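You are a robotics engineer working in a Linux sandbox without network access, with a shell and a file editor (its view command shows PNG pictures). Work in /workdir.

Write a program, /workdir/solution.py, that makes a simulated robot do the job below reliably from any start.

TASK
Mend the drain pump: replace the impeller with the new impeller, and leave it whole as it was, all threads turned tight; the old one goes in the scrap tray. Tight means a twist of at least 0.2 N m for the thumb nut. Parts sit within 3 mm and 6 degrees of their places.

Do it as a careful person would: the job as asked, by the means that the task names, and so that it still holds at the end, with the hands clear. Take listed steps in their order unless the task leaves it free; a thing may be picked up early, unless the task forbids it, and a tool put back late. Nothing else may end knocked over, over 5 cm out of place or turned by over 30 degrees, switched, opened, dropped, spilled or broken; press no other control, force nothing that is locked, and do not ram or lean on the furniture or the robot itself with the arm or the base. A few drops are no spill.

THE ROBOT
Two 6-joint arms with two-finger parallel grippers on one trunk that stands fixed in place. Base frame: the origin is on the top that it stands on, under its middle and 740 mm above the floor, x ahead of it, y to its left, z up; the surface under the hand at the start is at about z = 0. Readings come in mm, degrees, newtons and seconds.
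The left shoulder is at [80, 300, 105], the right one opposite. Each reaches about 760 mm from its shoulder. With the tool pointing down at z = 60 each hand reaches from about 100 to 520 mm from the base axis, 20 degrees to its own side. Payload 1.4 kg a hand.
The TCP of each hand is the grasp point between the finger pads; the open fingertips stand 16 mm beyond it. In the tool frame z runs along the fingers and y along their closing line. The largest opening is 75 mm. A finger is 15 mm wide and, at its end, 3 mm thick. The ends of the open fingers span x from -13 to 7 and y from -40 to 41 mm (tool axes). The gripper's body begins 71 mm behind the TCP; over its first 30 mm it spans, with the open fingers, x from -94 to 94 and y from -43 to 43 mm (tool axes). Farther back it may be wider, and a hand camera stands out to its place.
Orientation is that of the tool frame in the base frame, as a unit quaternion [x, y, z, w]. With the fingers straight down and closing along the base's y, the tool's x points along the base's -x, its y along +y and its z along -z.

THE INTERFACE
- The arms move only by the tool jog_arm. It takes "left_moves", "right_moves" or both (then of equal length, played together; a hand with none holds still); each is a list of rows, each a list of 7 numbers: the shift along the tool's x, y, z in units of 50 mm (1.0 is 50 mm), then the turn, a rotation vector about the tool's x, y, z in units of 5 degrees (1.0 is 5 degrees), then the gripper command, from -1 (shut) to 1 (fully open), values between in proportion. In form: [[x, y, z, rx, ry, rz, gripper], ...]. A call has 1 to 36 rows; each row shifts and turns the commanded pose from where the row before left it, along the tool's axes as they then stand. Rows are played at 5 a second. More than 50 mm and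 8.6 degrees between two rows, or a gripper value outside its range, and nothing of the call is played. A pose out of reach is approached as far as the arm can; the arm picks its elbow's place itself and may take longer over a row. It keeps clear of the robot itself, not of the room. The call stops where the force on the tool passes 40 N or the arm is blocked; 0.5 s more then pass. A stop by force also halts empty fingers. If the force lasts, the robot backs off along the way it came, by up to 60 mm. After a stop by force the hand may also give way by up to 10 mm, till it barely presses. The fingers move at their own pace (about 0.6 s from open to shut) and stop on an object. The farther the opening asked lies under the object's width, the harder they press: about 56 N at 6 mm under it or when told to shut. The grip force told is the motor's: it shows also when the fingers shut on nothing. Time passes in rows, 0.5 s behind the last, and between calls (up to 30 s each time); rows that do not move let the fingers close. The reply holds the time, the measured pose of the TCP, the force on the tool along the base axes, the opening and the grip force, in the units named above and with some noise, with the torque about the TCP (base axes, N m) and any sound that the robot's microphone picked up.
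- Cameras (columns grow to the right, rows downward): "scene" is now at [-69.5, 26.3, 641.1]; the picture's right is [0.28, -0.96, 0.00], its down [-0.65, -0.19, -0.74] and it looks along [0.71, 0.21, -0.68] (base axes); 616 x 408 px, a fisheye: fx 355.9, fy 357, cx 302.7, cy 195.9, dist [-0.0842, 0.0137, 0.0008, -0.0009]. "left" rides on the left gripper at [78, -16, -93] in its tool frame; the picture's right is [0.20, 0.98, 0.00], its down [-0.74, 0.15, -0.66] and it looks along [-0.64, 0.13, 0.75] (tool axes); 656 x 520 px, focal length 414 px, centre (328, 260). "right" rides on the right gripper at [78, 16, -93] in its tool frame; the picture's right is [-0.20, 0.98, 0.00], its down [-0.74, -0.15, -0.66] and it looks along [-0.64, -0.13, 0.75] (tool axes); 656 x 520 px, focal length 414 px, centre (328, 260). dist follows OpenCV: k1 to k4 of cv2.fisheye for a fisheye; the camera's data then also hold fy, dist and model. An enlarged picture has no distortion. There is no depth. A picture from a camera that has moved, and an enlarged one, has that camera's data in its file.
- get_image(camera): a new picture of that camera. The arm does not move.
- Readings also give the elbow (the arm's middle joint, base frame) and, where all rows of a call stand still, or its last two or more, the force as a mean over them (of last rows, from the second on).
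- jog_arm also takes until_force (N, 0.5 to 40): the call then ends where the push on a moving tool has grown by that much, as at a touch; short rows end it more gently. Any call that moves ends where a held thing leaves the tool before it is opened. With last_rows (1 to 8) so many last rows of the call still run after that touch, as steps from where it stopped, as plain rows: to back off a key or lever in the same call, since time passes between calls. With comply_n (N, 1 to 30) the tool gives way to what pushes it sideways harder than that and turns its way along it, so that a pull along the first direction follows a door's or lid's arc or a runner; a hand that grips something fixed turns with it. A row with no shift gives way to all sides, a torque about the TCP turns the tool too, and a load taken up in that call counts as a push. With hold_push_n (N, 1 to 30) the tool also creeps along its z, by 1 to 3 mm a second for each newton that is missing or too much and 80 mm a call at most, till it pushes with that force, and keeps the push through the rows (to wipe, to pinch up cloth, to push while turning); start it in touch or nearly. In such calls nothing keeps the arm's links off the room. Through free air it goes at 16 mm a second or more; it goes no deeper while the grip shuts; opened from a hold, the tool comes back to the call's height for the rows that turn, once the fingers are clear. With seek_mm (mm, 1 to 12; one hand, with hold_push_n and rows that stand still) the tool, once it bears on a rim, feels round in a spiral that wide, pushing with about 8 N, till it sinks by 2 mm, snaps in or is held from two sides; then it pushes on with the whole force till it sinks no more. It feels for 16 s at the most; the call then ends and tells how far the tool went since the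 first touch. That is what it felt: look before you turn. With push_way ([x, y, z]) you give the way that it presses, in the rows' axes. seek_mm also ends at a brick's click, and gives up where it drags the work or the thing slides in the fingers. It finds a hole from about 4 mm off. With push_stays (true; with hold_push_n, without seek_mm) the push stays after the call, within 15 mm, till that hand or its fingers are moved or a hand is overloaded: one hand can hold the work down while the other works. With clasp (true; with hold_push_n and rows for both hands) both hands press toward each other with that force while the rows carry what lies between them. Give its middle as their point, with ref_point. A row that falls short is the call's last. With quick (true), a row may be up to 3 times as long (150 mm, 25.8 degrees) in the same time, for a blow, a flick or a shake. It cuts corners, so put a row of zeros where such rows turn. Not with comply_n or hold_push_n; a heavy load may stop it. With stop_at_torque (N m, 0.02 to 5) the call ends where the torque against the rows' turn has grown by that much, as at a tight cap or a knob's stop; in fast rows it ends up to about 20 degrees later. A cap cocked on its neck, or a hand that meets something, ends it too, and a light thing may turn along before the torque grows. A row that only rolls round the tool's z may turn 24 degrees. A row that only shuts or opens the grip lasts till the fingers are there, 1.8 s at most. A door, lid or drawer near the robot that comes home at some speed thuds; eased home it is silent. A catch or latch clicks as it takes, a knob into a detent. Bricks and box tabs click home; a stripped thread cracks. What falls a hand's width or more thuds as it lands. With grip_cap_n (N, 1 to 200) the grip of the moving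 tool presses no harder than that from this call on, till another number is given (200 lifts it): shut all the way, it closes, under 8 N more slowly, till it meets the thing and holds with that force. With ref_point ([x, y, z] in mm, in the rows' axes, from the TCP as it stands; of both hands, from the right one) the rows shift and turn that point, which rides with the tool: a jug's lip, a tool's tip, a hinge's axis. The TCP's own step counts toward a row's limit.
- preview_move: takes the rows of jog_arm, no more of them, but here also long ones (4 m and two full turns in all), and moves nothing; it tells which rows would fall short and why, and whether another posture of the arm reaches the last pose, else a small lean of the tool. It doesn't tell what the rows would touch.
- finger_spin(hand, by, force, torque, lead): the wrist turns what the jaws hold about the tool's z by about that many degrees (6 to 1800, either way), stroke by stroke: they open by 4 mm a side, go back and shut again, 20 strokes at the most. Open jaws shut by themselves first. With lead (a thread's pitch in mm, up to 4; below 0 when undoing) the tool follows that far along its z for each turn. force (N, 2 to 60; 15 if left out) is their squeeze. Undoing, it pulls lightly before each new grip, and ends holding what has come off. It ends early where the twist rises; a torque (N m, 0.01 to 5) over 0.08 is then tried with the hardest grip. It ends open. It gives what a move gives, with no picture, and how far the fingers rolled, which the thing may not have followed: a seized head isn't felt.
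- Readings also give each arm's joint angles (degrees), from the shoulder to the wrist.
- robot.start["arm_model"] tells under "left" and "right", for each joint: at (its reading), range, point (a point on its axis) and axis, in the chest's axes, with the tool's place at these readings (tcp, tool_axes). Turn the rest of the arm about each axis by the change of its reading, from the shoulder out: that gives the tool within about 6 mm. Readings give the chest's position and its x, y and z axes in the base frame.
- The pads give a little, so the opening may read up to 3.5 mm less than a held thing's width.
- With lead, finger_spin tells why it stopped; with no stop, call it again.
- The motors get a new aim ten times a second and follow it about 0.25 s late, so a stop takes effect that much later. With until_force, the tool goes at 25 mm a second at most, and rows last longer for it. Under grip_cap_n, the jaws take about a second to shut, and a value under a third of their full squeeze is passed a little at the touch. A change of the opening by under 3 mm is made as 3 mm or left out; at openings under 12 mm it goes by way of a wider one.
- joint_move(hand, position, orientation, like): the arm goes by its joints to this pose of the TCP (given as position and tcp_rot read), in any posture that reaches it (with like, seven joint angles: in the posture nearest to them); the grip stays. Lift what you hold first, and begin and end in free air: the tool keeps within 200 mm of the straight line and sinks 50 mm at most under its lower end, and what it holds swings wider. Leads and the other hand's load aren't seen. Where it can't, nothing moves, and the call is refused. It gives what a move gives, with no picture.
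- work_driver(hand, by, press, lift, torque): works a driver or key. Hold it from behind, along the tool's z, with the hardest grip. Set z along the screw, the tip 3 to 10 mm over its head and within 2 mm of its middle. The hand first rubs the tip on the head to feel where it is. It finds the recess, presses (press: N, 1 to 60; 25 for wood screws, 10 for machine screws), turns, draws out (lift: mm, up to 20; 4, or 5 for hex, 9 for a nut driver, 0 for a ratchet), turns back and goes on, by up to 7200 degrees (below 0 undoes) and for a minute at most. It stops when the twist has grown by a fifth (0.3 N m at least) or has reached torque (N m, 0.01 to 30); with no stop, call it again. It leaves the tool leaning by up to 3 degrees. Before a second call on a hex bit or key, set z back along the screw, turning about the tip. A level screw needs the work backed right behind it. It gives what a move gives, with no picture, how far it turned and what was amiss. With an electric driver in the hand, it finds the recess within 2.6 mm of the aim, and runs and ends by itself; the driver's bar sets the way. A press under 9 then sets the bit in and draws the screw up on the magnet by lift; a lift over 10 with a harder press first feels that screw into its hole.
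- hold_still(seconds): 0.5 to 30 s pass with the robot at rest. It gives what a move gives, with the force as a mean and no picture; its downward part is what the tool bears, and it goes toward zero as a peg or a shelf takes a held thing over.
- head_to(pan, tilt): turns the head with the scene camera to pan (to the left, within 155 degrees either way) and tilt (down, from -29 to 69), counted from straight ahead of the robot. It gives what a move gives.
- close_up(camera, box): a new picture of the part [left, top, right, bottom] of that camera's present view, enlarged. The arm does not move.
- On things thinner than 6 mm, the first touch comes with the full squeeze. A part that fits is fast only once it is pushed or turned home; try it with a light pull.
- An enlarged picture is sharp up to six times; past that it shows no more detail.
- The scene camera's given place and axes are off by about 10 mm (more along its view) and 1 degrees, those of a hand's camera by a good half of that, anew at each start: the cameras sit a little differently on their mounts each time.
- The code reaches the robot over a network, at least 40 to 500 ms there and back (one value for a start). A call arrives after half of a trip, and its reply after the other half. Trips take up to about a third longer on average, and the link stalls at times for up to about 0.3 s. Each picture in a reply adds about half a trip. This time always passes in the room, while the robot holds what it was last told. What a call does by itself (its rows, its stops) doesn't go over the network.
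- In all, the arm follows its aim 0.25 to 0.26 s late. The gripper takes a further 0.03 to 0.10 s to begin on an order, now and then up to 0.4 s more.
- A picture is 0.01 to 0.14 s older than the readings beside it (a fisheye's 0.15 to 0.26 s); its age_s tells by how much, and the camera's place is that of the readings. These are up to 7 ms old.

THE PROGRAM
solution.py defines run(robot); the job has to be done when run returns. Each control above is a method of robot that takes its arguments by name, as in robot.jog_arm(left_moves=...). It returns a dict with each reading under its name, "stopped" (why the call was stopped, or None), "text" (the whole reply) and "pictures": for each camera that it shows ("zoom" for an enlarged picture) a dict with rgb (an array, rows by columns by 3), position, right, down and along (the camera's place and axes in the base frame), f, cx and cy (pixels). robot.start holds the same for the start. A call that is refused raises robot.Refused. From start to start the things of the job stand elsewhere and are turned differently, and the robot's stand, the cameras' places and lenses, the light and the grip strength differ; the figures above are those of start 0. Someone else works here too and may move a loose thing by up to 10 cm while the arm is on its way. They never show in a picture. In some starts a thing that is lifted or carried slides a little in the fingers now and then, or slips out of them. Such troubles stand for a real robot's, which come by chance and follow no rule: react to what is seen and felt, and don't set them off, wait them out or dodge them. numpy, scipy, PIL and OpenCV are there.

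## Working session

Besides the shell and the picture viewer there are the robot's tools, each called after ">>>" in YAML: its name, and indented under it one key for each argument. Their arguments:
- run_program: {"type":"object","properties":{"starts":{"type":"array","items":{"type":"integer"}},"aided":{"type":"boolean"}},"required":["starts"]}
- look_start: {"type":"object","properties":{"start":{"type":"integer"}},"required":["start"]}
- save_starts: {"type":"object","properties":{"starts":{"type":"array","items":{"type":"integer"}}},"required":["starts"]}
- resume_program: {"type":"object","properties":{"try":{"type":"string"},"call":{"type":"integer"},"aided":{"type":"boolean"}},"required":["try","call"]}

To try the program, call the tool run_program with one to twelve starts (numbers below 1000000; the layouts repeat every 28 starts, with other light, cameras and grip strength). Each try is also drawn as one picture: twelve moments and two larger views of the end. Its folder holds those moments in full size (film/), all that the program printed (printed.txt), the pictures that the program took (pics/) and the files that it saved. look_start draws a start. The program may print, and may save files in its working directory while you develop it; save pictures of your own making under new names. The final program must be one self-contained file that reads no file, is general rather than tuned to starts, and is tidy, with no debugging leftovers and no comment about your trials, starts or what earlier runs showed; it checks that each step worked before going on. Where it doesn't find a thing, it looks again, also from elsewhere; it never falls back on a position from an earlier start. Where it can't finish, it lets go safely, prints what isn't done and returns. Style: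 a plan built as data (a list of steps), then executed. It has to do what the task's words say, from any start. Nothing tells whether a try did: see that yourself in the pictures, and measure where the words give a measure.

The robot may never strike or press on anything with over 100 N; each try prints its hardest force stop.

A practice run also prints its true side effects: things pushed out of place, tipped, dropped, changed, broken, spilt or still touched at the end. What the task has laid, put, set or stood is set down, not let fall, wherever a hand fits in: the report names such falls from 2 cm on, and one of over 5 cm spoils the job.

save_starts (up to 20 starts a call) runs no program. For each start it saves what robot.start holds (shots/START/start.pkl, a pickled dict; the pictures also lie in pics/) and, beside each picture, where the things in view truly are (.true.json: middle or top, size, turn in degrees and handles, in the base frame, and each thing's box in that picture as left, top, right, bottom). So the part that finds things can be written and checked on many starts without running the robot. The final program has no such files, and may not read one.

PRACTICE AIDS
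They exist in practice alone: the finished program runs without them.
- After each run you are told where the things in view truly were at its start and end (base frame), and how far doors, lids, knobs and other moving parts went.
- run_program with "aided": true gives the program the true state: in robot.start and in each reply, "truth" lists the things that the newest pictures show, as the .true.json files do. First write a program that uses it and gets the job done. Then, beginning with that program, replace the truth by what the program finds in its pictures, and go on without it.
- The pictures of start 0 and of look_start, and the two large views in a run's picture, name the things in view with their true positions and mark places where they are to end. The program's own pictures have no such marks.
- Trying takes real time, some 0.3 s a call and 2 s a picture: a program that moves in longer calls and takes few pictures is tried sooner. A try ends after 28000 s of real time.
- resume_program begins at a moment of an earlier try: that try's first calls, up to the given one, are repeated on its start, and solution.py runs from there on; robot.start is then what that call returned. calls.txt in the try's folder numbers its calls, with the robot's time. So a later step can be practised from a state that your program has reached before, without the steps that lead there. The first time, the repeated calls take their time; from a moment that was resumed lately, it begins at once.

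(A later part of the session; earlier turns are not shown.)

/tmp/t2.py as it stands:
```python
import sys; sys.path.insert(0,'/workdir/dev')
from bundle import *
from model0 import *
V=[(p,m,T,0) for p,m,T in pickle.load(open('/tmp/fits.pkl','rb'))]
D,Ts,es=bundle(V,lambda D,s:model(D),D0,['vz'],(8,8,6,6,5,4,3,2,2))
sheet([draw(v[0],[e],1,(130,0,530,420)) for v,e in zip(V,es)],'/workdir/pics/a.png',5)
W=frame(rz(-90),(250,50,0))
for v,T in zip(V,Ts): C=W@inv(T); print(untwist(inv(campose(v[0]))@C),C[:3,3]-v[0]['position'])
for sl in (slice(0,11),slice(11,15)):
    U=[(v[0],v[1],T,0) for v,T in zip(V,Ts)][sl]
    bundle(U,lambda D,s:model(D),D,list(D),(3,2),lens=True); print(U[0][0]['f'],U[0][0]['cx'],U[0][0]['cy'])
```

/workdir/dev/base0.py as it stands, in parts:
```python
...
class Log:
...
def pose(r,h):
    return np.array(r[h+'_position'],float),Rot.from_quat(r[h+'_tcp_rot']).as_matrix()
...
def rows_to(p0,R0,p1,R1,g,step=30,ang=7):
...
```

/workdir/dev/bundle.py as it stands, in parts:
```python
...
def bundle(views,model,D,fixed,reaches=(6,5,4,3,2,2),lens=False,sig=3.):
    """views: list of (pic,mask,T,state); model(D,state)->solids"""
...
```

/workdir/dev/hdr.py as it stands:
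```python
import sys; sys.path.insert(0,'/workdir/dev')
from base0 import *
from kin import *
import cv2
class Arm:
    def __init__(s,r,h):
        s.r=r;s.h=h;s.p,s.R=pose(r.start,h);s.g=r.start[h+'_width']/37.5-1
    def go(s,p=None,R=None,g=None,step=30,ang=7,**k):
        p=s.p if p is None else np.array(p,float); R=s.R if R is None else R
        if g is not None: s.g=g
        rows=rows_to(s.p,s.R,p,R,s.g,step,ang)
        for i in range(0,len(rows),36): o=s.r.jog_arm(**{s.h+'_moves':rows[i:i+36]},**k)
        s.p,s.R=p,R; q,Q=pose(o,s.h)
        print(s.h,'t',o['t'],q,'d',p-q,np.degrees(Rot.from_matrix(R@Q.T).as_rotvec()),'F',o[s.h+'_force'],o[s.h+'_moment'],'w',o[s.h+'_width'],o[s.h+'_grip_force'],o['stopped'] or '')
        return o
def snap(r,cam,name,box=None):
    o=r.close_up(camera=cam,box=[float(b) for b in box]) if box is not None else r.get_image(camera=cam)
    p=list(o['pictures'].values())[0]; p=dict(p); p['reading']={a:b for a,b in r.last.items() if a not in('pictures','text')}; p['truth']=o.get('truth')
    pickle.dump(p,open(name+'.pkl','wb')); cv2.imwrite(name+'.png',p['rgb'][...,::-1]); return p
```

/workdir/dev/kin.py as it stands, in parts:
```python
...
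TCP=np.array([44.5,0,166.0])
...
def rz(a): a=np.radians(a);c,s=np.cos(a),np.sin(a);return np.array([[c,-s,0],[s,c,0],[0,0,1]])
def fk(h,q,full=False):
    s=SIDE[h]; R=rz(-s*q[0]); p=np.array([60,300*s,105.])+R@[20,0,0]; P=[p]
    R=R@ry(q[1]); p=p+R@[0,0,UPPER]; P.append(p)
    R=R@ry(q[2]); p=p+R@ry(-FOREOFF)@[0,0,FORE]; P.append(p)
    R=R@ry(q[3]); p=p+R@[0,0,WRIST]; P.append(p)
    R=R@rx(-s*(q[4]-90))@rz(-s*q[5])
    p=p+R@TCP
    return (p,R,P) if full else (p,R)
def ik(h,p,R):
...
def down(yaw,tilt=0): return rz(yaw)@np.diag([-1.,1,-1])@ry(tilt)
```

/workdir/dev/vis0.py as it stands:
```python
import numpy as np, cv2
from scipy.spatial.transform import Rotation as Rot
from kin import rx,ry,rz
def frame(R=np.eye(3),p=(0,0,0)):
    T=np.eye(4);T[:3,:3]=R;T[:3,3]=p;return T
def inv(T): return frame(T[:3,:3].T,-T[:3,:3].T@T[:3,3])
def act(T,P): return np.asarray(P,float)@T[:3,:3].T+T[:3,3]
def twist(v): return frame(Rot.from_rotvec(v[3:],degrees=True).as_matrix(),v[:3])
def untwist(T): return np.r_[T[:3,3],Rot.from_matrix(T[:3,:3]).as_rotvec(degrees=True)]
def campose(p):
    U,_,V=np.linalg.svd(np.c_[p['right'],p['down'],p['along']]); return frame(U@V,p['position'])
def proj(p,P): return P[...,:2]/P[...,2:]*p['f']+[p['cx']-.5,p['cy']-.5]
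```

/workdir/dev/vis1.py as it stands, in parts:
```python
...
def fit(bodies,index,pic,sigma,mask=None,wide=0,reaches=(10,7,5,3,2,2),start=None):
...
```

View /workdir/pics/a.png

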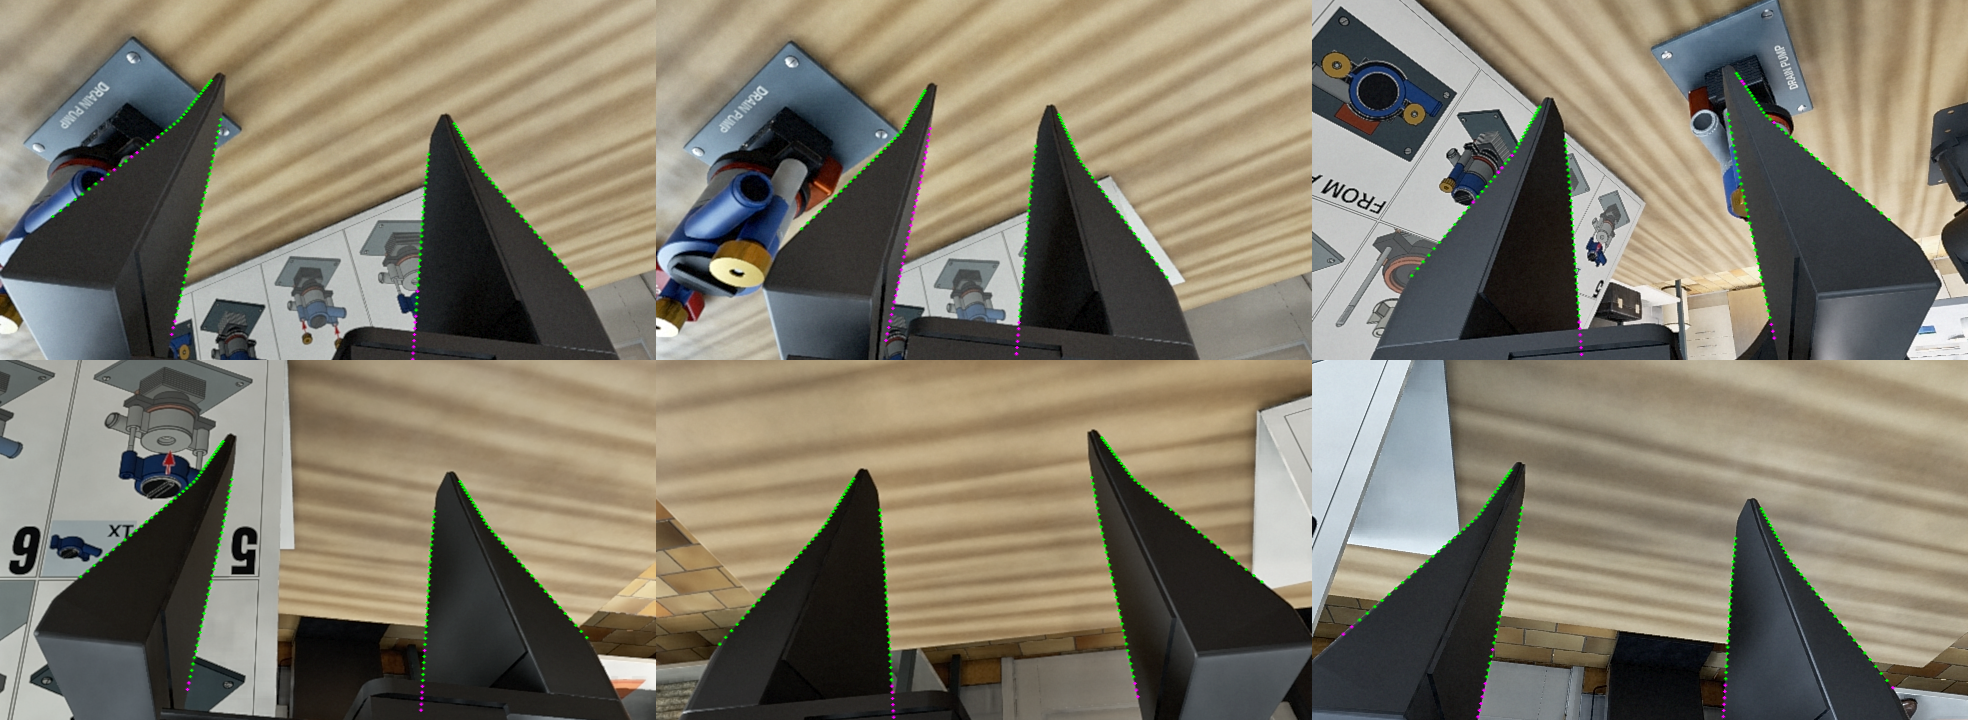

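```bash
cd /workdir; cat >> /tmp/t2.py <<'EOF'
pickle.dump((D,Ts),open('/tmp/b.pkl','wb'))
EOF
sed -i 's/^for sl in.*/for sl in ():/' /tmp/t2.py; python3 /tmp/t2.py >/dev/null; cat > /tmp/t5.py <<'EOF'
import sys,pickle; sys.path.insert(0,'/workdir/dev')
from vis1 import *
from kin import *
np.set_printoptions(precision=2,suppress=True,linewidth=160)
def tool(rd,h): return frame(Rot.from_quat(rd[h+'_tcp_rot']).as_matrix(),rd[h+'_position'])
for i in range(18):
    s=pickle.load(open(f'/workdir/shots/{i}/start.pkl','rb'))
    print(i,*[(inv(tool(s,h))@campose(s['pictures'][h]))[:3,3] for h in('left','right')],end=';' if i%3<2 else '\n')
X,HE=pickle.load(open('/tmp/fing.pkl','rb')); D,Ts=pickle.load(open('/tmp/b.pkl','rb')); W=frame(rz(-90),(250,50,0))
for i,T in enumerate(Ts):
    p=pickle.load(open(f'/workdir/runs/005_start0/p{i}.pkl','rb')); h='left' if i<11 else 'right'; rd=p['reading']; A=tool(rd,h); B=W@inv(T)@HE[i>=11]
    print(i,(inv(A)@campose(p))[:3,3],'dp',B[:3,3]-A[:3,3],'dr',Rot.from_matrix(B[:3,:3]@A[:3,:3].T).as_rotvec(degrees=True),'dq',ik(h,B[:3,3],B[:3,:3])-ik(h,A[:3,3],A[:3,:3]),'q',np.delete(rd[h+'_joint angles'],2))
EOF
python3 /tmp/t5.py
```

```text
0 [ 77.49 -15.98 -92.88] [ 78.42  16.03 -93.09];1 [ 75.9  -15.58 -90.59] [ 78.33  15.84 -93.18];2 [ 77.28 -16.28 -93.13] [ 77.4   15.5  -93.02]
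3 [ 77.61 -16.34 -93.38] [ 78.07  15.34 -93.18];4 [ 77.34 -15.62 -93.15] [ 77.31  16.4  -93.39];5 [ 77.38 -15.89 -92.97] [ 76.94  16.1  -93.2 ]
6 [ 77.55 -16.56 -92.71] [ 78.11  15.43 -93.35];7 [ 77.54 -16.14 -93.17] [ 77.8   16.16 -93.09];8 [ 76.87 -16.17 -92.95] [ 76.68  15.58 -93.41]
9 [ 77.41 -16.18 -93.23] [ 77.18  15.49 -93.27];10 [ 77.49 -15.65 -93.13] [ 77.47  16.57 -93.44];11 [ 77.41 -16.01 -93.4 ] [ 76.88  15.39 -93.28]
12 [ 77.57 -15.82 -93.41] [ 76.7   15.89 -93.53];13 [ 77.89 -16.37 -93.04] [ 77.84  15.68 -93.03];14 [ 77.79 -15.83 -92.99] [ 78.04  16.14 -93.03]
15 [ 77.32 -15.72 -92.98] [ 76.73  16.14 -93.63];16 [ 77.99 -16.16 -92.85] [ 78.21  16.05 -93.19];17 [ 77.42 -15.78 -92.99] [ 77.11  16.57 -92.88]
0 [ 77.55 -16.38 -92.85] dp [1.86 7.35 2.13] dr [ 2.07  0.73 -1.06] dq [-0.74  1.08 -1.35  2.38  0.94 -1.91] q [ 40.7  -5.7  98.9  80.8  83.1 -48. ]
1 [ 77.34 -16.56 -93.14] dp [2.82 7.81 1.56] dr [ 2.    0.41 -1.24] dq [-0.79  0.87 -1.23  2.38  0.75 -2.16] q [ 49.    2.3  88.8  80.7  83.2 -40.5]
2 [ 77.39 -16.09 -93.51] dp [3.58 8.68 0.71] dr [ 2.15  0.2  -1.32] dq [-0.84  0.82 -1.16  2.49  0.74 -2.36] q [ 52.8   6.6  83.3  78.7  81.7 -36.5]
3 [ 77.58 -16.14 -93.04] dp [ 3.96  8.41 -0.32] dr [ 2.16  0.1  -1.38] dq [-0.76  0.84 -1.1   2.43  0.67 -2.35] q [ 56.4  13.6  75.2  78.6  81.8 -32.9]
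4 [ 77.95 -16.32 -93.07] dp [0.84 7.98 0.44] dr [ 2.34  0.49 -1.59] dq [-0.43  0.74 -1.01  2.38  0.44 -2.17] q [55.9  4.3 86.3 75.3 92.3 10. ]
5 [ 77.53 -16.16 -93.19] dp [1.93 8.31 0.38] dr [ 2.51  0.82 -1.31] dq [-0.82  0.97 -1.17  2.3   0.28 -2.23] q [ 60.5   3.1  87.   82.1 102.5  59.2]
6 [ 77.91 -16.2  -93.74] dp [ 2.02  9.55 -0.47] dr [ 3.01 -0.18 -1.05] dq [-0.38  0.32 -0.14  1.88  0.73 -1.71] q [ 77.1  -4.7 110.2  68.1 118.6  75.1]
7 [ 78.08 -16.35 -93.25] dp [ 3.05  9.61 -0.99] dr [ 3.18 -0.57 -1.  ] dq [-0.35  0.23  0.21  1.61  0.77 -1.75] q [ 85.8  -4.8 116.8  65.  127.5  84.4]
8 [ 78.01 -16.1  -93.11] dp [-0.28  9.62  0.82] dr [ 2.3   0.01 -1.46] dq [-0.4   0.12 -0.48  2.2   0.85 -2.15] q [ 53.2 -16.5 109.5  70.9  89.8  14.2]
9 [ 77.83 -16.45 -92.86] dp [1.66 5.55 1.66] dr [ 1.41  0.85 -1.65] dq [-0.63  1.59 -1.92  2.74  0.79 -2.58] q [ 23.8  -7.1 111.3  70.6  65.1 -63.7]
10 [ 77.96 -16.23 -92.99] dp [2.26 5.39 0.49] dr [ 0.81  1.   -1.89] dq [-0.9   2.48 -2.35  3.28  0.68 -3.61] q [  9.4  -9.4 124.8  63.8  50.1 -77.9]
11 [ 77.61  16.61 -93.38] dp [ 1.44 -1.2   2.92] dr [ 0.07 -1.54  1.52] dq [ 0.3  -0.81  0.29 -0.27  0.89 -1.47] q [ 52.6   6.1  86.9  74.7  81.6 -35.8]
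12 [ 77.27  16.79 -93.54] dp [ 1.78 -0.73  3.  ] dr [ 0.01 -1.6   1.45] dq [ 0.29 -0.52  0.01 -0.12  0.91 -1.53] q [ 56.   11.8  76.2  74.9  79.4 -32.3]
13 [ 77.64  16.82 -93.28] dp [-1.13 -0.86  2.49] dr [-0.29 -1.13  1.53] dq [ 0.71 -0.44 -0.05  0.15  0.82 -1.15] q [64.1  2.2 89.7 69.3 95.9 18. ]
14 [ 77.66  16.76 -93.05] dp [ 0.49 -2.79  1.52] dr [-0.09 -2.12  1.54] dq [ 0.15 -1.29  0.75 -0.13  0.75 -2.06] q [ 40.7 -10.9 122.5  44.5  64.6 -43.5]
```

```bash
cd /workdir
cat > dev/e4.py <<'EOF'
from vis0 import *
def run(robot):
    r=Log(robot); h='right'; A=Arm(r,h); rng=np.random.default_rng(0)
    A.go([300,-290,150],down(0,-10)); A.go([230,-90,200],down(70,-20))
    def path(qs):
        rows=[]
        for q in qs:
            p,R=fk(h,q); rows+=rows_to(A.p,A.R,p,R,1,45,8); A.p,A.R=p,R
        return r.jog_arm(right_moves=rows)
    def err(o,q):
        p,R=pose(o,h); P,Q=fk(h,q); return q-ik(h,p,R),np.r_[P-p,Rot.from_matrix(Q@R.T).as_rotvec(degrees=True)]
    q0=ik(h,A.p,A.R); dz=ik(h,A.p-[0,0,8],A.R)-q0; print('dz',dz)
    for mode in 'AB':
        u=np.zeros(6)
        for k in range(3):
            q=q0+rng.normal(size=6)*[1,1,1,1,1,3]
            for it in range(3):
                s=np.where(abs(dz)>.1,np.sign(dz),1)*[1,1,1.2,1.5,1.5,2]
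                if mode=='A': o=path([q+u-1.5*s,q+u-1.5*s,q+u-s*.7,q+u-s*.3,q+u])
                else: o=path([q+u+s*a for a in (-1.4,-1.4,1.1,1.1,-.85,-.85,.65,.65,-.45,-.45,.3,.3,-.15,0)])
                e,E=err(o,q); print(mode,k,it,'u',u,'e',e,'E',E); u=u+e
            o=r.hold_still(seconds=2); print('   hold',err(o,q)[1])
EOF
cat dev/hdr.py dev/e4.py > solution.py
```

```text
(no output)
```

>>> run_program:
  starts: [1,3,8]
  aided: true

```text
start 1: the program crashed; ended at 0 s after 1 calls; force stops 0; side effects: none; picture: runs/007_start1/film.png
truly, at the start (base frame, mm): seal ring middle [250.0, 50.0, 62.0], turned -90.0 degrees; pump volute middle [250.0, 44.0, 80.0], turned -90.0 degrees; lint chamber middle [250.0, 57.0, 112.0], turned -90.0 degrees; new impeller middle [84.0, 70.0, 12.0], turned -54.0 degrees; thumb nut middle [250.0, 96.0, 132.0], turned -90.0 degrees; thumb nut middle [250.0, 4.0, 132.0], turned -90.0 degrees; scrap top [252.0, -119.0, 4.0], turned -104.0 degrees; scrap tray middle [252.0, -119.0, 11.0], turned -104.0 degrees; pump leaflet middle [527.0, 80.0, 133.0], turned -80.0 degrees
truly, at the end (base frame, mm): seal ring middle [250.0, 50.0, 62.0], turned -90.0 degrees; pump volute middle [250.0, 44.0, 80.0], turned -90.0 degrees; lint chamber middle [250.0, 57.0, 112.0], turned -90.0 degrees; new impeller middle [84.0, 70.0, 12.0], turned -54.0 degrees; thumb nut middle [250.0, 96.0, 132.0], turned -90.0 degrees; thumb nut middle [250.0, 4.0, 132.0], turned -90.0 degrees; scrap top [252.0, -119.0, 4.0], turned -104.0 degrees; scrap tray middle [252.0, -119.0, 11.0], turned -104.0 degrees; pump leaflet middle [527.0, 80.0, 133.0], turned -80.0 degrees
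Traceback (most recent call last):
  File "solution.py", line 23, in run
    A.go([300,-290,150],down(0,-10)); A.go([230,-90,200],down(70,-20))
    ~~~~^^^^^^^^^^^^^^^^^^^^^^^^^^^^
  File "solution.py", line 12, in go
    for i in range(0,len(rows),36): o=s.r.jog_arm(**{s.h+'_moves':rows[i:i+36]},**k)
                                      ~~~~~~~~~~~^^^^^^^^^^^^^^^^^^^^^^^^^^^^^^^^^^^
  File "/workdir/dev/base0.py", line 10, in f
    r=getattr(s.r,name)(**k)
Refused: 1.0026666666666664 is not a number from -1 to 1

start 3: the program ran to its end; ended at 64 s after 26 calls; force stops 0; side effects: none; picture: runs/007_start3/film.png
truly, at the start (base frame, mm): seal ring middle [250.0, 50.0, 62.0], turned -90.0 degrees; pump volute middle [250.0, 44.0, 80.0], turned -90.0 degrees; lint chamber middle [250.0, 57.0, 112.0], turned -90.0 degrees; new impeller middle [46.0, -100.0, 12.0], turned 122.0 degrees; thumb nut middle [250.0, 96.0, 132.0], turned -90.0 degrees; thumb nut middle [250.0, 4.0, 132.0], turned -90.0 degrees; scrap top [152.0, -140.0, 4.0], turned 171.0 degrees; pump leaflet middle [503.0, 146.0, 133.0], turned -94.0 degrees; scrap tray middle [152.0, -140.0, 11.0], turned 171.0 degrees
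truly, at the end (base frame, mm): seal ring middle [250.0, 50.0, 62.0], turned -90.0 degrees; pump volute middle [250.0, 44.0, 80.0], turned -90.0 degrees; lint chamber middle [250.0, 57.0, 112.0], turned -90.0 degrees; new impeller middle [46.0, -100.0, 12.0], turned 122.0 degrees; thumb nut middle [250.0, 96.0, 132.0], turned -90.0 degrees; thumb nut middle [250.0, 4.0, 132.0], turned -90.0 degrees; scrap top [152.0, -140.0, 4.0], turned 171.0 degrees; pump leaflet middle [503.0, 146.0, 133.0], turned -94.0 degrees; scrap tray middle [152.0, -140.0, 11.0], turned 171.0 degrees
0 0 u [0. 0. 0. 0. 0. 0.] e [ 0.32 -0.44  0.19 -0.61  0.59  0.54] E [ 0.61  1.    1.26  0.35 -0.81 -0.37]
A 0 1 u [ 0.32 -0.44  0.19 -0.61  0.59  0.54] e [-0.08  0.18 -0.18  0.19  0.01 -0.28] E [ 0.51 -0.3  -0.04 -0.18  0.03  0.19]
A 0 2 u [ 0.24 -0.25  0.01 -0.42  0.6   0.26] e [ 0.24 -0.31  0.57 -0.43  0.03  0.57] E [-1.49  0.5  -1.14  0.17  0.05 -0.31]
   hold [-1.39  0.5  -1.04  0.18  0.03 -0.24]
A 1 0 u [ 0.49 -0.57  0.58 -0.84  0.63  0.83] e [ 0.01  0.26 -0.16 -0.14  0.11 -0.32] E [ 1.36  0.94 -0.3  -0.07 -0.21  0.28]
A 1 1 u [ 0.5  -0.3   0.42 -0.98  0.73  0.51] e [-0.15 -0.01 -0.1   0.22 -0.19 -0.18] E [-0.14 -0.66  0.4   0.01  0.14  0.09]
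A 1 2 u [ 0.35 -0.32  0.32 -0.77  0.54  0.33] e [ 0.33 -0.31  0.31 -0.11  0.28  0.39] E [-1.54 -0.16 -0.1  -0.04 -0.14 -0.13]
   hold [-1.14 -0.36 -0.    0.02 -0.23 -0.14]
A 2 0 u [ 0.69 -0.63  0.63 -0.88  0.83  0.72] e [-0.42  0.29 -0.12  0.04 -0.34 -0.33] E [ 1.5  -0.27 -0.68  0.01  0.26  0.  ]
A 2 1 u [ 0.26 -0.34  0.51 -0.84  0.49  0.39] e [ 0.2   0.04 -0.   -0.01  0.41  0.33] E [-0.    0.03 -0.18 -0.23 -0.15 -0.25]
A 2 2 u [ 0.46 -0.3   0.51 -0.85  0.9   0.72] e [-0.14 -0.21  0.12 -0.09 -0.29 -0.19] E [-0.2  -0.17  0.42  0.29  0.01  0.14]
   hold [-0.   -0.17  0.62  0.28 -0.13  0.02]
B 0 0 u [0. 0. 0. 0. 0. 0.] e [-0.08  0.36 -0.35  0.05 -0.12 -0.17] E [1.05 1.06 0.1  0.02 0.08 0.12]
B 0 1 u [-0.08  0.36 -0.35  0.05 -0.12 -0.17] e [ 0.18 -0.12  0.09 -0.26  0.19  0.33] E [-0.05  0.76  0.2   0.13 -0.23 -0.18]
B 0 2 u [ 0.1   0.25 -0.26 -0.22  0.07  0.16] e [ 0.05  0.03  0.26 -0.09 -0.02 -0.16] E [-0.35 -0.14 -1.3  -0.15  0.09  0.21]
   hold [-0.35 -0.24 -1.3  -0.15  0.09  0.21]
B 1 0 u [ 0.15  0.27 -0.   -0.31  0.05  0.  ] e [ 0.01 -0.02 -0.17  0.09  0.04  0.04] E [ 0.04  0.04  0.85  0.06 -0.07 -0.04]
B 1 1 u [ 0.17  0.26 -0.18 -0.21  0.08  0.05] e [ 0.08  0.1  -0.24  0.27  0.01  0.16] E [-0.56  0.04  0.55 -0.08  0.13 -0.08]
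B 1 2 u [ 0.24  0.36 -0.42  0.06  0.09  0.21] e [-0.16 -0.1   0.36 -0.24 -0.18 -0.2 ] E [ 0.24 -0.36 -1.15  0.07  0.07  0.08]
   hold [ 0.24 -0.36 -1.15  0.07  0.07  0.08]
B 2 0 u [ 0.08  0.26 -0.06 -0.18 -0.09  0.01] e [ 0.04 -0.27  0.11  0.12  0.12  0.3 ] E [-0.94 -0.96  0.51 -0.01 -0.01 -0.28]
B 2 1 u [ 0.12 -0.01  0.06 -0.07  0.03  0.31] e [ 0.12  0.05 -0.27 -0.03  0.12 -0.09] E [ 0.56  0.84  1.11  0.1  -0.28  0.17]
B 2 2 u [ 0.24  0.04 -0.21 -0.1   0.16  0.22] e [-0.01  0.07 -0.09  0.17  0.1  -0.28] E [ 0.26 -0.56  0.01 -0.21 -0.06  0.22]
   hold [ 0.26 -0.56  0.01 -0.21 -0.06  0.22]

start 8: the program ran to its end; ended at 70 s after 26 calls; force stops 0; side effects: none; picture: runs/007_start8/film.png
truly, at the start (base frame, mm): pump volute middle [250.0, 44.0, 80.0], turned -90.0 degrees; lint chamber middle [250.0, 57.0, 112.0], turned -90.0 degrees; new impeller middle [82.0, -53.0, 12.0], turned 31.0 degrees; thumb nut middle [250.0, 96.0, 132.0], turned -90.0 degrees; thumb nut middle [250.0, 4.0, 132.0], turned -90.0 degrees; scrap top [251.0, -133.0, 4.0], turned -96.0 degrees; pump leaflet middle [512.0, 72.0, 133.0], turned -103.0 degrees; scrap tray middle [251.0, -133.0, 11.0], turned -96.0 degrees
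truly, at the end (base frame, mm): seal ring middle [250.0, 50.0, 62.0], turned -90.0 degrees; pump volute middle [250.0, 44.0, 80.0], turned -90.0 degrees; lint chamber middle [250.0, 57.0, 112.0], turned -90.0 degrees; new impeller middle [82.0, -53.0, 12.0], turned 31.0 degrees; thumb nut middle [250.0, 96.0, 132.0], turned -90.0 degrees; thumb nut middle [250.0, 4.0, 132.0], turned -90.0 degrees; scrap top [251.0, -133.0, 4.0], turned -96.0 degrees; scrap tray middle [251.0, -133.0, 11.0], turned -96.0 degrees; pump leaflet middle [512.0, 72.0, 133.0], turned -103.0 degrees
[0. 0. 0. 0. 0. 0.] e [ 0.11 -0.69  0.65 -0.8   0.38  0.1 ] E [ 0.61 -0.1   0.26  0.42 -0.78 -0.11]
A 0 1 u [ 0.11 -0.69  0.65 -0.8   0.38  0.1 ] e [ 0.11 -0.2   0.1   0.14  0.14  0.15] E [-0.99 -0.8   0.26 -0.1  -0.02 -0.07]
A 0 2 u [ 0.22 -0.89  0.75 -0.67  0.52  0.25] e [ 0.22  0.25 -0.28 -0.01  0.28  0.08] E [ 0.61  1.1   0.26 -0.13 -0.21  0.06]
   hold [ 0.71  1.2   0.36 -0.04 -0.15  0.07]
A 1 0 u [ 0.44 -0.64  0.47 -0.67  0.8   0.33] e [-0.21 -0.35  0.41 -0.06 -0.15 -0.08] E [-0.44 -1.56 -0.4   0.08  0.08 -0.08]
A 1 1 u [ 0.23 -0.99  0.89 -0.74  0.66  0.25] e [ 0.35  0.28 -0.39 -0.16  0.08  0.29] E [ 0.06  2.74  0.8   0.2  -0.13  0.05]
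A 1 2 u [ 0.58 -0.71  0.5  -0.9   0.73  0.55] e [-0.24 -0.2   0.32  0.02 -0.06  0.02] E [-0.04 -1.66 -0.7  -0.08  0.14 -0.25]
   hold [ 0.06 -1.66 -0.7  -0.23  0.19 -0.41]
A 2 0 u [ 0.33 -0.91  0.82 -0.88  0.67  0.57] e [-0.19  0.    0.21 -0.2  -0.17 -0.54] E [ 0.9  -0.27 -0.88  0.01 -0.06  0.37]
A 2 1 u [ 0.14 -0.91  1.03 -1.08  0.51  0.03] e [ 0.07  0.13 -0.14  0.11  0.08  0.09] E [-0.    0.23  0.02 -0.11  0.04 -0.05]
A 2 2 u [ 0.21 -0.77  0.88 -0.97  0.59  0.12] e [ 0.19 -0.32  0.26 -0.23  0.12  0.33] E [-0.9   0.23  0.32  0.19 -0.16 -0.16]
   hold [-0.8   0.13  0.32  0.21 -0.15 -0.25]
B 0 0 u [0. 0. 0. 0. 0. 0.] e [ 0.08  0.04  0.11 -0.42  0.14  0.07] E [ 0.95  1.16 -0.5   0.13 -0.26 -0.03]
B 0 1 u [ 0.08  0.04  0.11 -0.42  0.14  0.07] e [ 0.11  0.07 -0.21  0.17 -0.07  0.01] E [-0.55  0.46  0.6   0.02  0.08  0.12]
B 0 2 u [ 0.19  0.11 -0.1  -0.25  0.07  0.08] e [ 0.06 -0.12  0.34 -0.18 -0.08 -0.04] E [-0.65 -0.04 -1.    0.02  0.08  0.12]
   hold [-0.55 -0.14 -1.1   0.02  0.1  -0.04]
B 1 0 u [ 0.24 -0.01  0.24 -0.44 -0.02  0.05] e [-0.02 -0.17 -0.01  0.17  0.26  0.03] E [ 0.04 -1.26  0.65 -0.14 -0.18 -0.14]
B 1 1 u [ 0.22 -0.17  0.23 -0.27  0.24  0.08] e [ 0.09 -0.18  0.39 -0.32 -0.06  0.05] E [-0.56  0.34 -0.85  0.13 -0.02  0.07]
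B 1 2 u [ 0.31 -0.35  0.62 -0.59  0.18  0.12] e [-0.05  0.51 -0.56  0.19 -0.03  0.05] E [ 1.14  1.24  0.35 -0.08  0.13 -0.08]
   hold [ 1.04  1.24  0.35  0.01  0.2  -0.06]
B 2 0 u [ 0.26  0.16  0.06 -0.4   0.15  0.17] e [-0.08 -0.52  0.66 -0.06 -0.1  -0.05] E [-1.54 -1.96 -0.89 -0.    0.11 -0.  ]
B 2 1 u [ 0.18 -0.36  0.71 -0.47  0.05  0.12] e [ 0.21  0.17 -0.21 -0.22  0.18  0.15] E [ 0.76  1.74  0.41  0.11 -0.25  0.01]
B 2 2 u [ 0.39 -0.18  0.5  -0.69  0.23  0.27] e [-0.08 -0.1  -0.34  0.59 -0.24 -0.03] E [-1.34 -1.06  1.71  0.03  0.26  0.03]
   hold [-1.34 -1.06  1.71  0.03  0.26  0.03]
```

```bash
cd /workdir; for d in $(ls -d runs/* | tail -3); do echo $d; cut -c1-200 $d/printed.txt | sed 's/ e \[.*\] E/ E/'; done
```

```text
runs/007_start1
Traceback (most recent call last):
  File "solution.py", line 23, in run
    A.go([300,-290,150],down(0,-10)); A.go([230,-90,200],down(70,-20))
    ~~~~^^^^^^^^^^^^^^^^^^^^^^^^^^^^
  File "solution.py", line 12, in go
    for i in range(0,len(rows),36): o=s.r.jog_arm(**{s.h+'_moves':rows[i:i+36]},**k)
                                      ~~~~~~~~~~~^^^^^^^^^^^^^^^^^^^^^^^^^^^^^^^^^^^
  File "/workdir/dev/base0.py", line 10, in f
    r=getattr(s.r,name)(**k)
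Refused: 1.0026666666666664 is not a number from -1 to 1
runs/007_start3
right t 1.4 [ 300.2 -291.1  151.1] d [-0.2  1.1 -1.1] [-0.79 -0.36 -0.18] F [4.5, -1.4, 3.2] [0.09, 0.03, 0.03] w 75.0 0.1 
right t 4.1 [229.7 -93.9 199.2] d [0.3 3.9 0.8] [0.22 0.45 0.68] F [-1.2, -3.1, -5.7] [0.05, -0.03, 0.04] w 75.0 0.0 
dz [ 0.   -0.49  2.32 -1.83  0.    0.  ]
A 0 0 u [0. 0. 0. 0. 0. 0.] E [ 0.61  1.    1.26  0.35 -0.81 -0.37]
A 0 1 u [ 0.32 -0.44  0.19 -0.61  0.59  0.54] E [ 0.51 -0.3  -0.04 -0.18  0.03  0.19]
A 0 2 u [ 0.24 -0.25  0.01 -0.42  0.6   0.26] E [-1.49  0.5  -1.14  0.17  0.05 -0.31]
   hold [-1.39  0.5  -1.04  0.18  0.03 -0.24]
A 1 0 u [ 0.49 -0.57  0.58 -0.84  0.63  0.83] E [ 1.36  0.94 -0.3  -0.07 -0.21  0.28]
A 1 1 u [ 0.5  -0.3   0.42 -0.98  0.73  0.51] E [-0.14 -0.66  0.4   0.01  0.14  0.09]
A 1 2 u [ 0.35 -0.32  0.32 -0.77  0.54  0.33] E [-1.54 -0.16 -0.1  -0.04 -0.14 -0.13]
   hold [-1.14 -0.36 -0.    0.02 -0.23 -0.14]
A 2 0 u [ 0.69 -0.63  0.63 -0.88  0.83  0.72] E [ 1.5  -0.27 -0.68  0.01  0.26  0.  ]
A 2 1 u [ 0.26 -0.34  0.51 -0.84  0.49  0.39] E [-0.    0.03 -0.18 -0.23 -0.15 -0.25]
A 2 2 u [ 0.46 -0.3   0.51 -0.85  0.9   0.72] E [-0.2  -0.17  0.42  0.29  0.01  0.14]
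   hold [-0.   -0.17  0.62  0.28 -0.13  0.02]
B 0 0 u [0. 0. 0. 0. 0. 0.] E [1.05 1.06 0.1  0.02 0.08 0.12]
B 0 1 u [-0.08  0.36 -0.35  0.05 -0.12 -0.17] E [-0.05  0.76  0.2   0.13 -0.23 -0.18]
B 0 2 u [ 0.1   0.25 -0.26 -0.22  0.07  0.16] E [-0.35 -0.14 -1.3  -0.15  0.09  0.21]
   hold [-0.35 -0.24 -1.3  -0.15  0.09  0.21]
B 1 0 u [ 0.15  0.27 -0.   -0.31  0.05  0.  ] E [ 0.04  0.04  0.85  0.06 -0.07 -0.04]
B 1 1 u [ 0.17  0.26 -0.18 -0.21  0.08  0.05] E [-0.56  0.04  0.55 -0.08  0.13 -0.08]
B 1 2 u [ 0.24  0.36 -0.42  0.06  0.09  0.21] E [ 0.24 -0.36 -1.15  0.07  0.07  0.08]
   hold [ 0.24 -0.36 -1.15  0.07  0.07  0.08]
B 2 0 u [ 0.08  0.26 -0.06 -0.18 -0.09  0.01] E [-0.94 -0.96  0.51 -0.01 -0.01 -0.28]
B 2 1 u [ 0.12 -0.01  0.06 -0.07  0.03  0.31] E [ 0.56  0.84  1.11  0.1  -0.28  0.17]
B 2 2 u [ 0.24  0.04 -0.21 -0.1   0.16  0.22] E [ 0.26 -0.56  0.01 -0.21 -0.06  0.22]
   hold [ 0.26 -0.56  0.01 -0.21 -0.06  0.22]
runs/007_start8
right t 1.5 [ 300.9 -290.3  150.6] d [-0.9  0.3 -0.6] [-0.46 -0.94 -0.04] F [4.6, -0.5, 3.0] [0.09, 0.08, 0.03] w 74.9 0.0 
right t 4.5 [231.4 -92.7 199.7] d [-1.4  2.7  0.3] [0.   0.3  0.83] F [-1.4, -3.9, -5.4] [0.07, -0.11, -0.06] w 74.9 0.0 
dz [ 0.   -0.49  2.32 -1.83  0.    0.  ]
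A 0 0 u [0. 0. 0. 0. 0. 0.] E [ 0.61 -0.1   0.26  0.42 -0.78 -0.11]
A 0 1 u [ 0.11 -0.69  0.65 -0.8   0.38  0.1 ] E [-0.99 -0.8   0.26 -0.1  -0.02 -0.07]
A 0 2 u [ 0.22 -0.89  0.75 -0.67  0.52  0.25] E [ 0.61  1.1   0.26 -0.13 -0.21  0.06]
   hold [ 0.71  1.2   0.36 -0.04 -0.15  0.07]
A 1 0 u [ 0.44 -0.64  0.47 -0.67  0.8   0.33] E [-0.44 -1.56 -0.4   0.08  0.08 -0.08]
A 1 1 u [ 0.23 -0.99  0.89 -0.74  0.66  0.25] E [ 0.06  2.74  0.8   0.2  -0.13  0.05]
A 1 2 u [ 0.58 -0.71  0.5  -0.9   0.73  0.55] E [-0.04 -1.66 -0.7  -0.08  0.14 -0.25]
   hold [ 0.06 -1.66 -0.7  -0.23  0.19 -0.41]
A 2 0 u [ 0.33 -0.91  0.82 -0.88  0.67  0.57] E [ 0.9  -0.27 -0.88  0.01 -0.06  0.37]
A 2 1 u [ 0.14 -0.91  1.03 -1.08  0.51  0.03] E [-0.    0.23  0.02 -0.11  0.04 -0.05]
A 2 2 u [ 0.21 -0.77  0.88 -0.97  0.59  0.12] E [-0.9   0.23  0.32  0.19 -0.16 -0.16]
   hold [-0.8   0.13  0.32  0.21 -0.15 -0.25]
B 0 0 u [0. 0. 0. 0. 0. 0.] E [ 0.95  1.16 -0.5   0.13 -0.26 -0.03]
B 0 1 u [ 0.08  0.04  0.11 -0.42  0.14  0.07] E [-0.55  0.46  0.6   0.02  0.08  0.12]
B 0 2 u [ 0.19  0.11 -0.1  -0.25  0.07  0.08] E [-0.65 -0.04 -1.    0.02  0.08  0.12]
   hold [-0.55 -0.14 -1.1   0.02  0.1  -0.04]
B 1 0 u [ 0.24 -0.01  0.24 -0.44 -0.02  0.05] E [ 0.04 -1.26  0.65 -0.14 -0.18 -0.14]
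B 1 1 u [ 0.22 -0.17  0.23 -0.27  0.24  0.08] E [-0.56  0.34 -0.85  0.13 -0.02  0.07]
B 1 2 u [ 0.31 -0.35  0.62 -0.59  0.18  0.12] E [ 1.14  1.24  0.35 -0.08  0.13 -0.08]
   hold [ 1.04  1.24  0.35  0.01  0.2  -0.06]
B 2 0 u [ 0.26  0.16  0.06 -0.4   0.15  0.17] E [-1.54 -1.96 -0.89 -0.    0.11 -0.  ]
B 2 1 u [ 0.18 -0.36  0.71 -0.47  0.05  0.12] E [ 0.76  1.74  0.41  0.11 -0.25  0.01]
B 2 2 u [ 0.39 -0.18  0.5  -0.69  0.23  0.27] E [-1.34 -1.06  1.71  0.03  0.26  0.03]
   hold [-1.34 -1.06  1.71  0.03  0.26  0.03]
```

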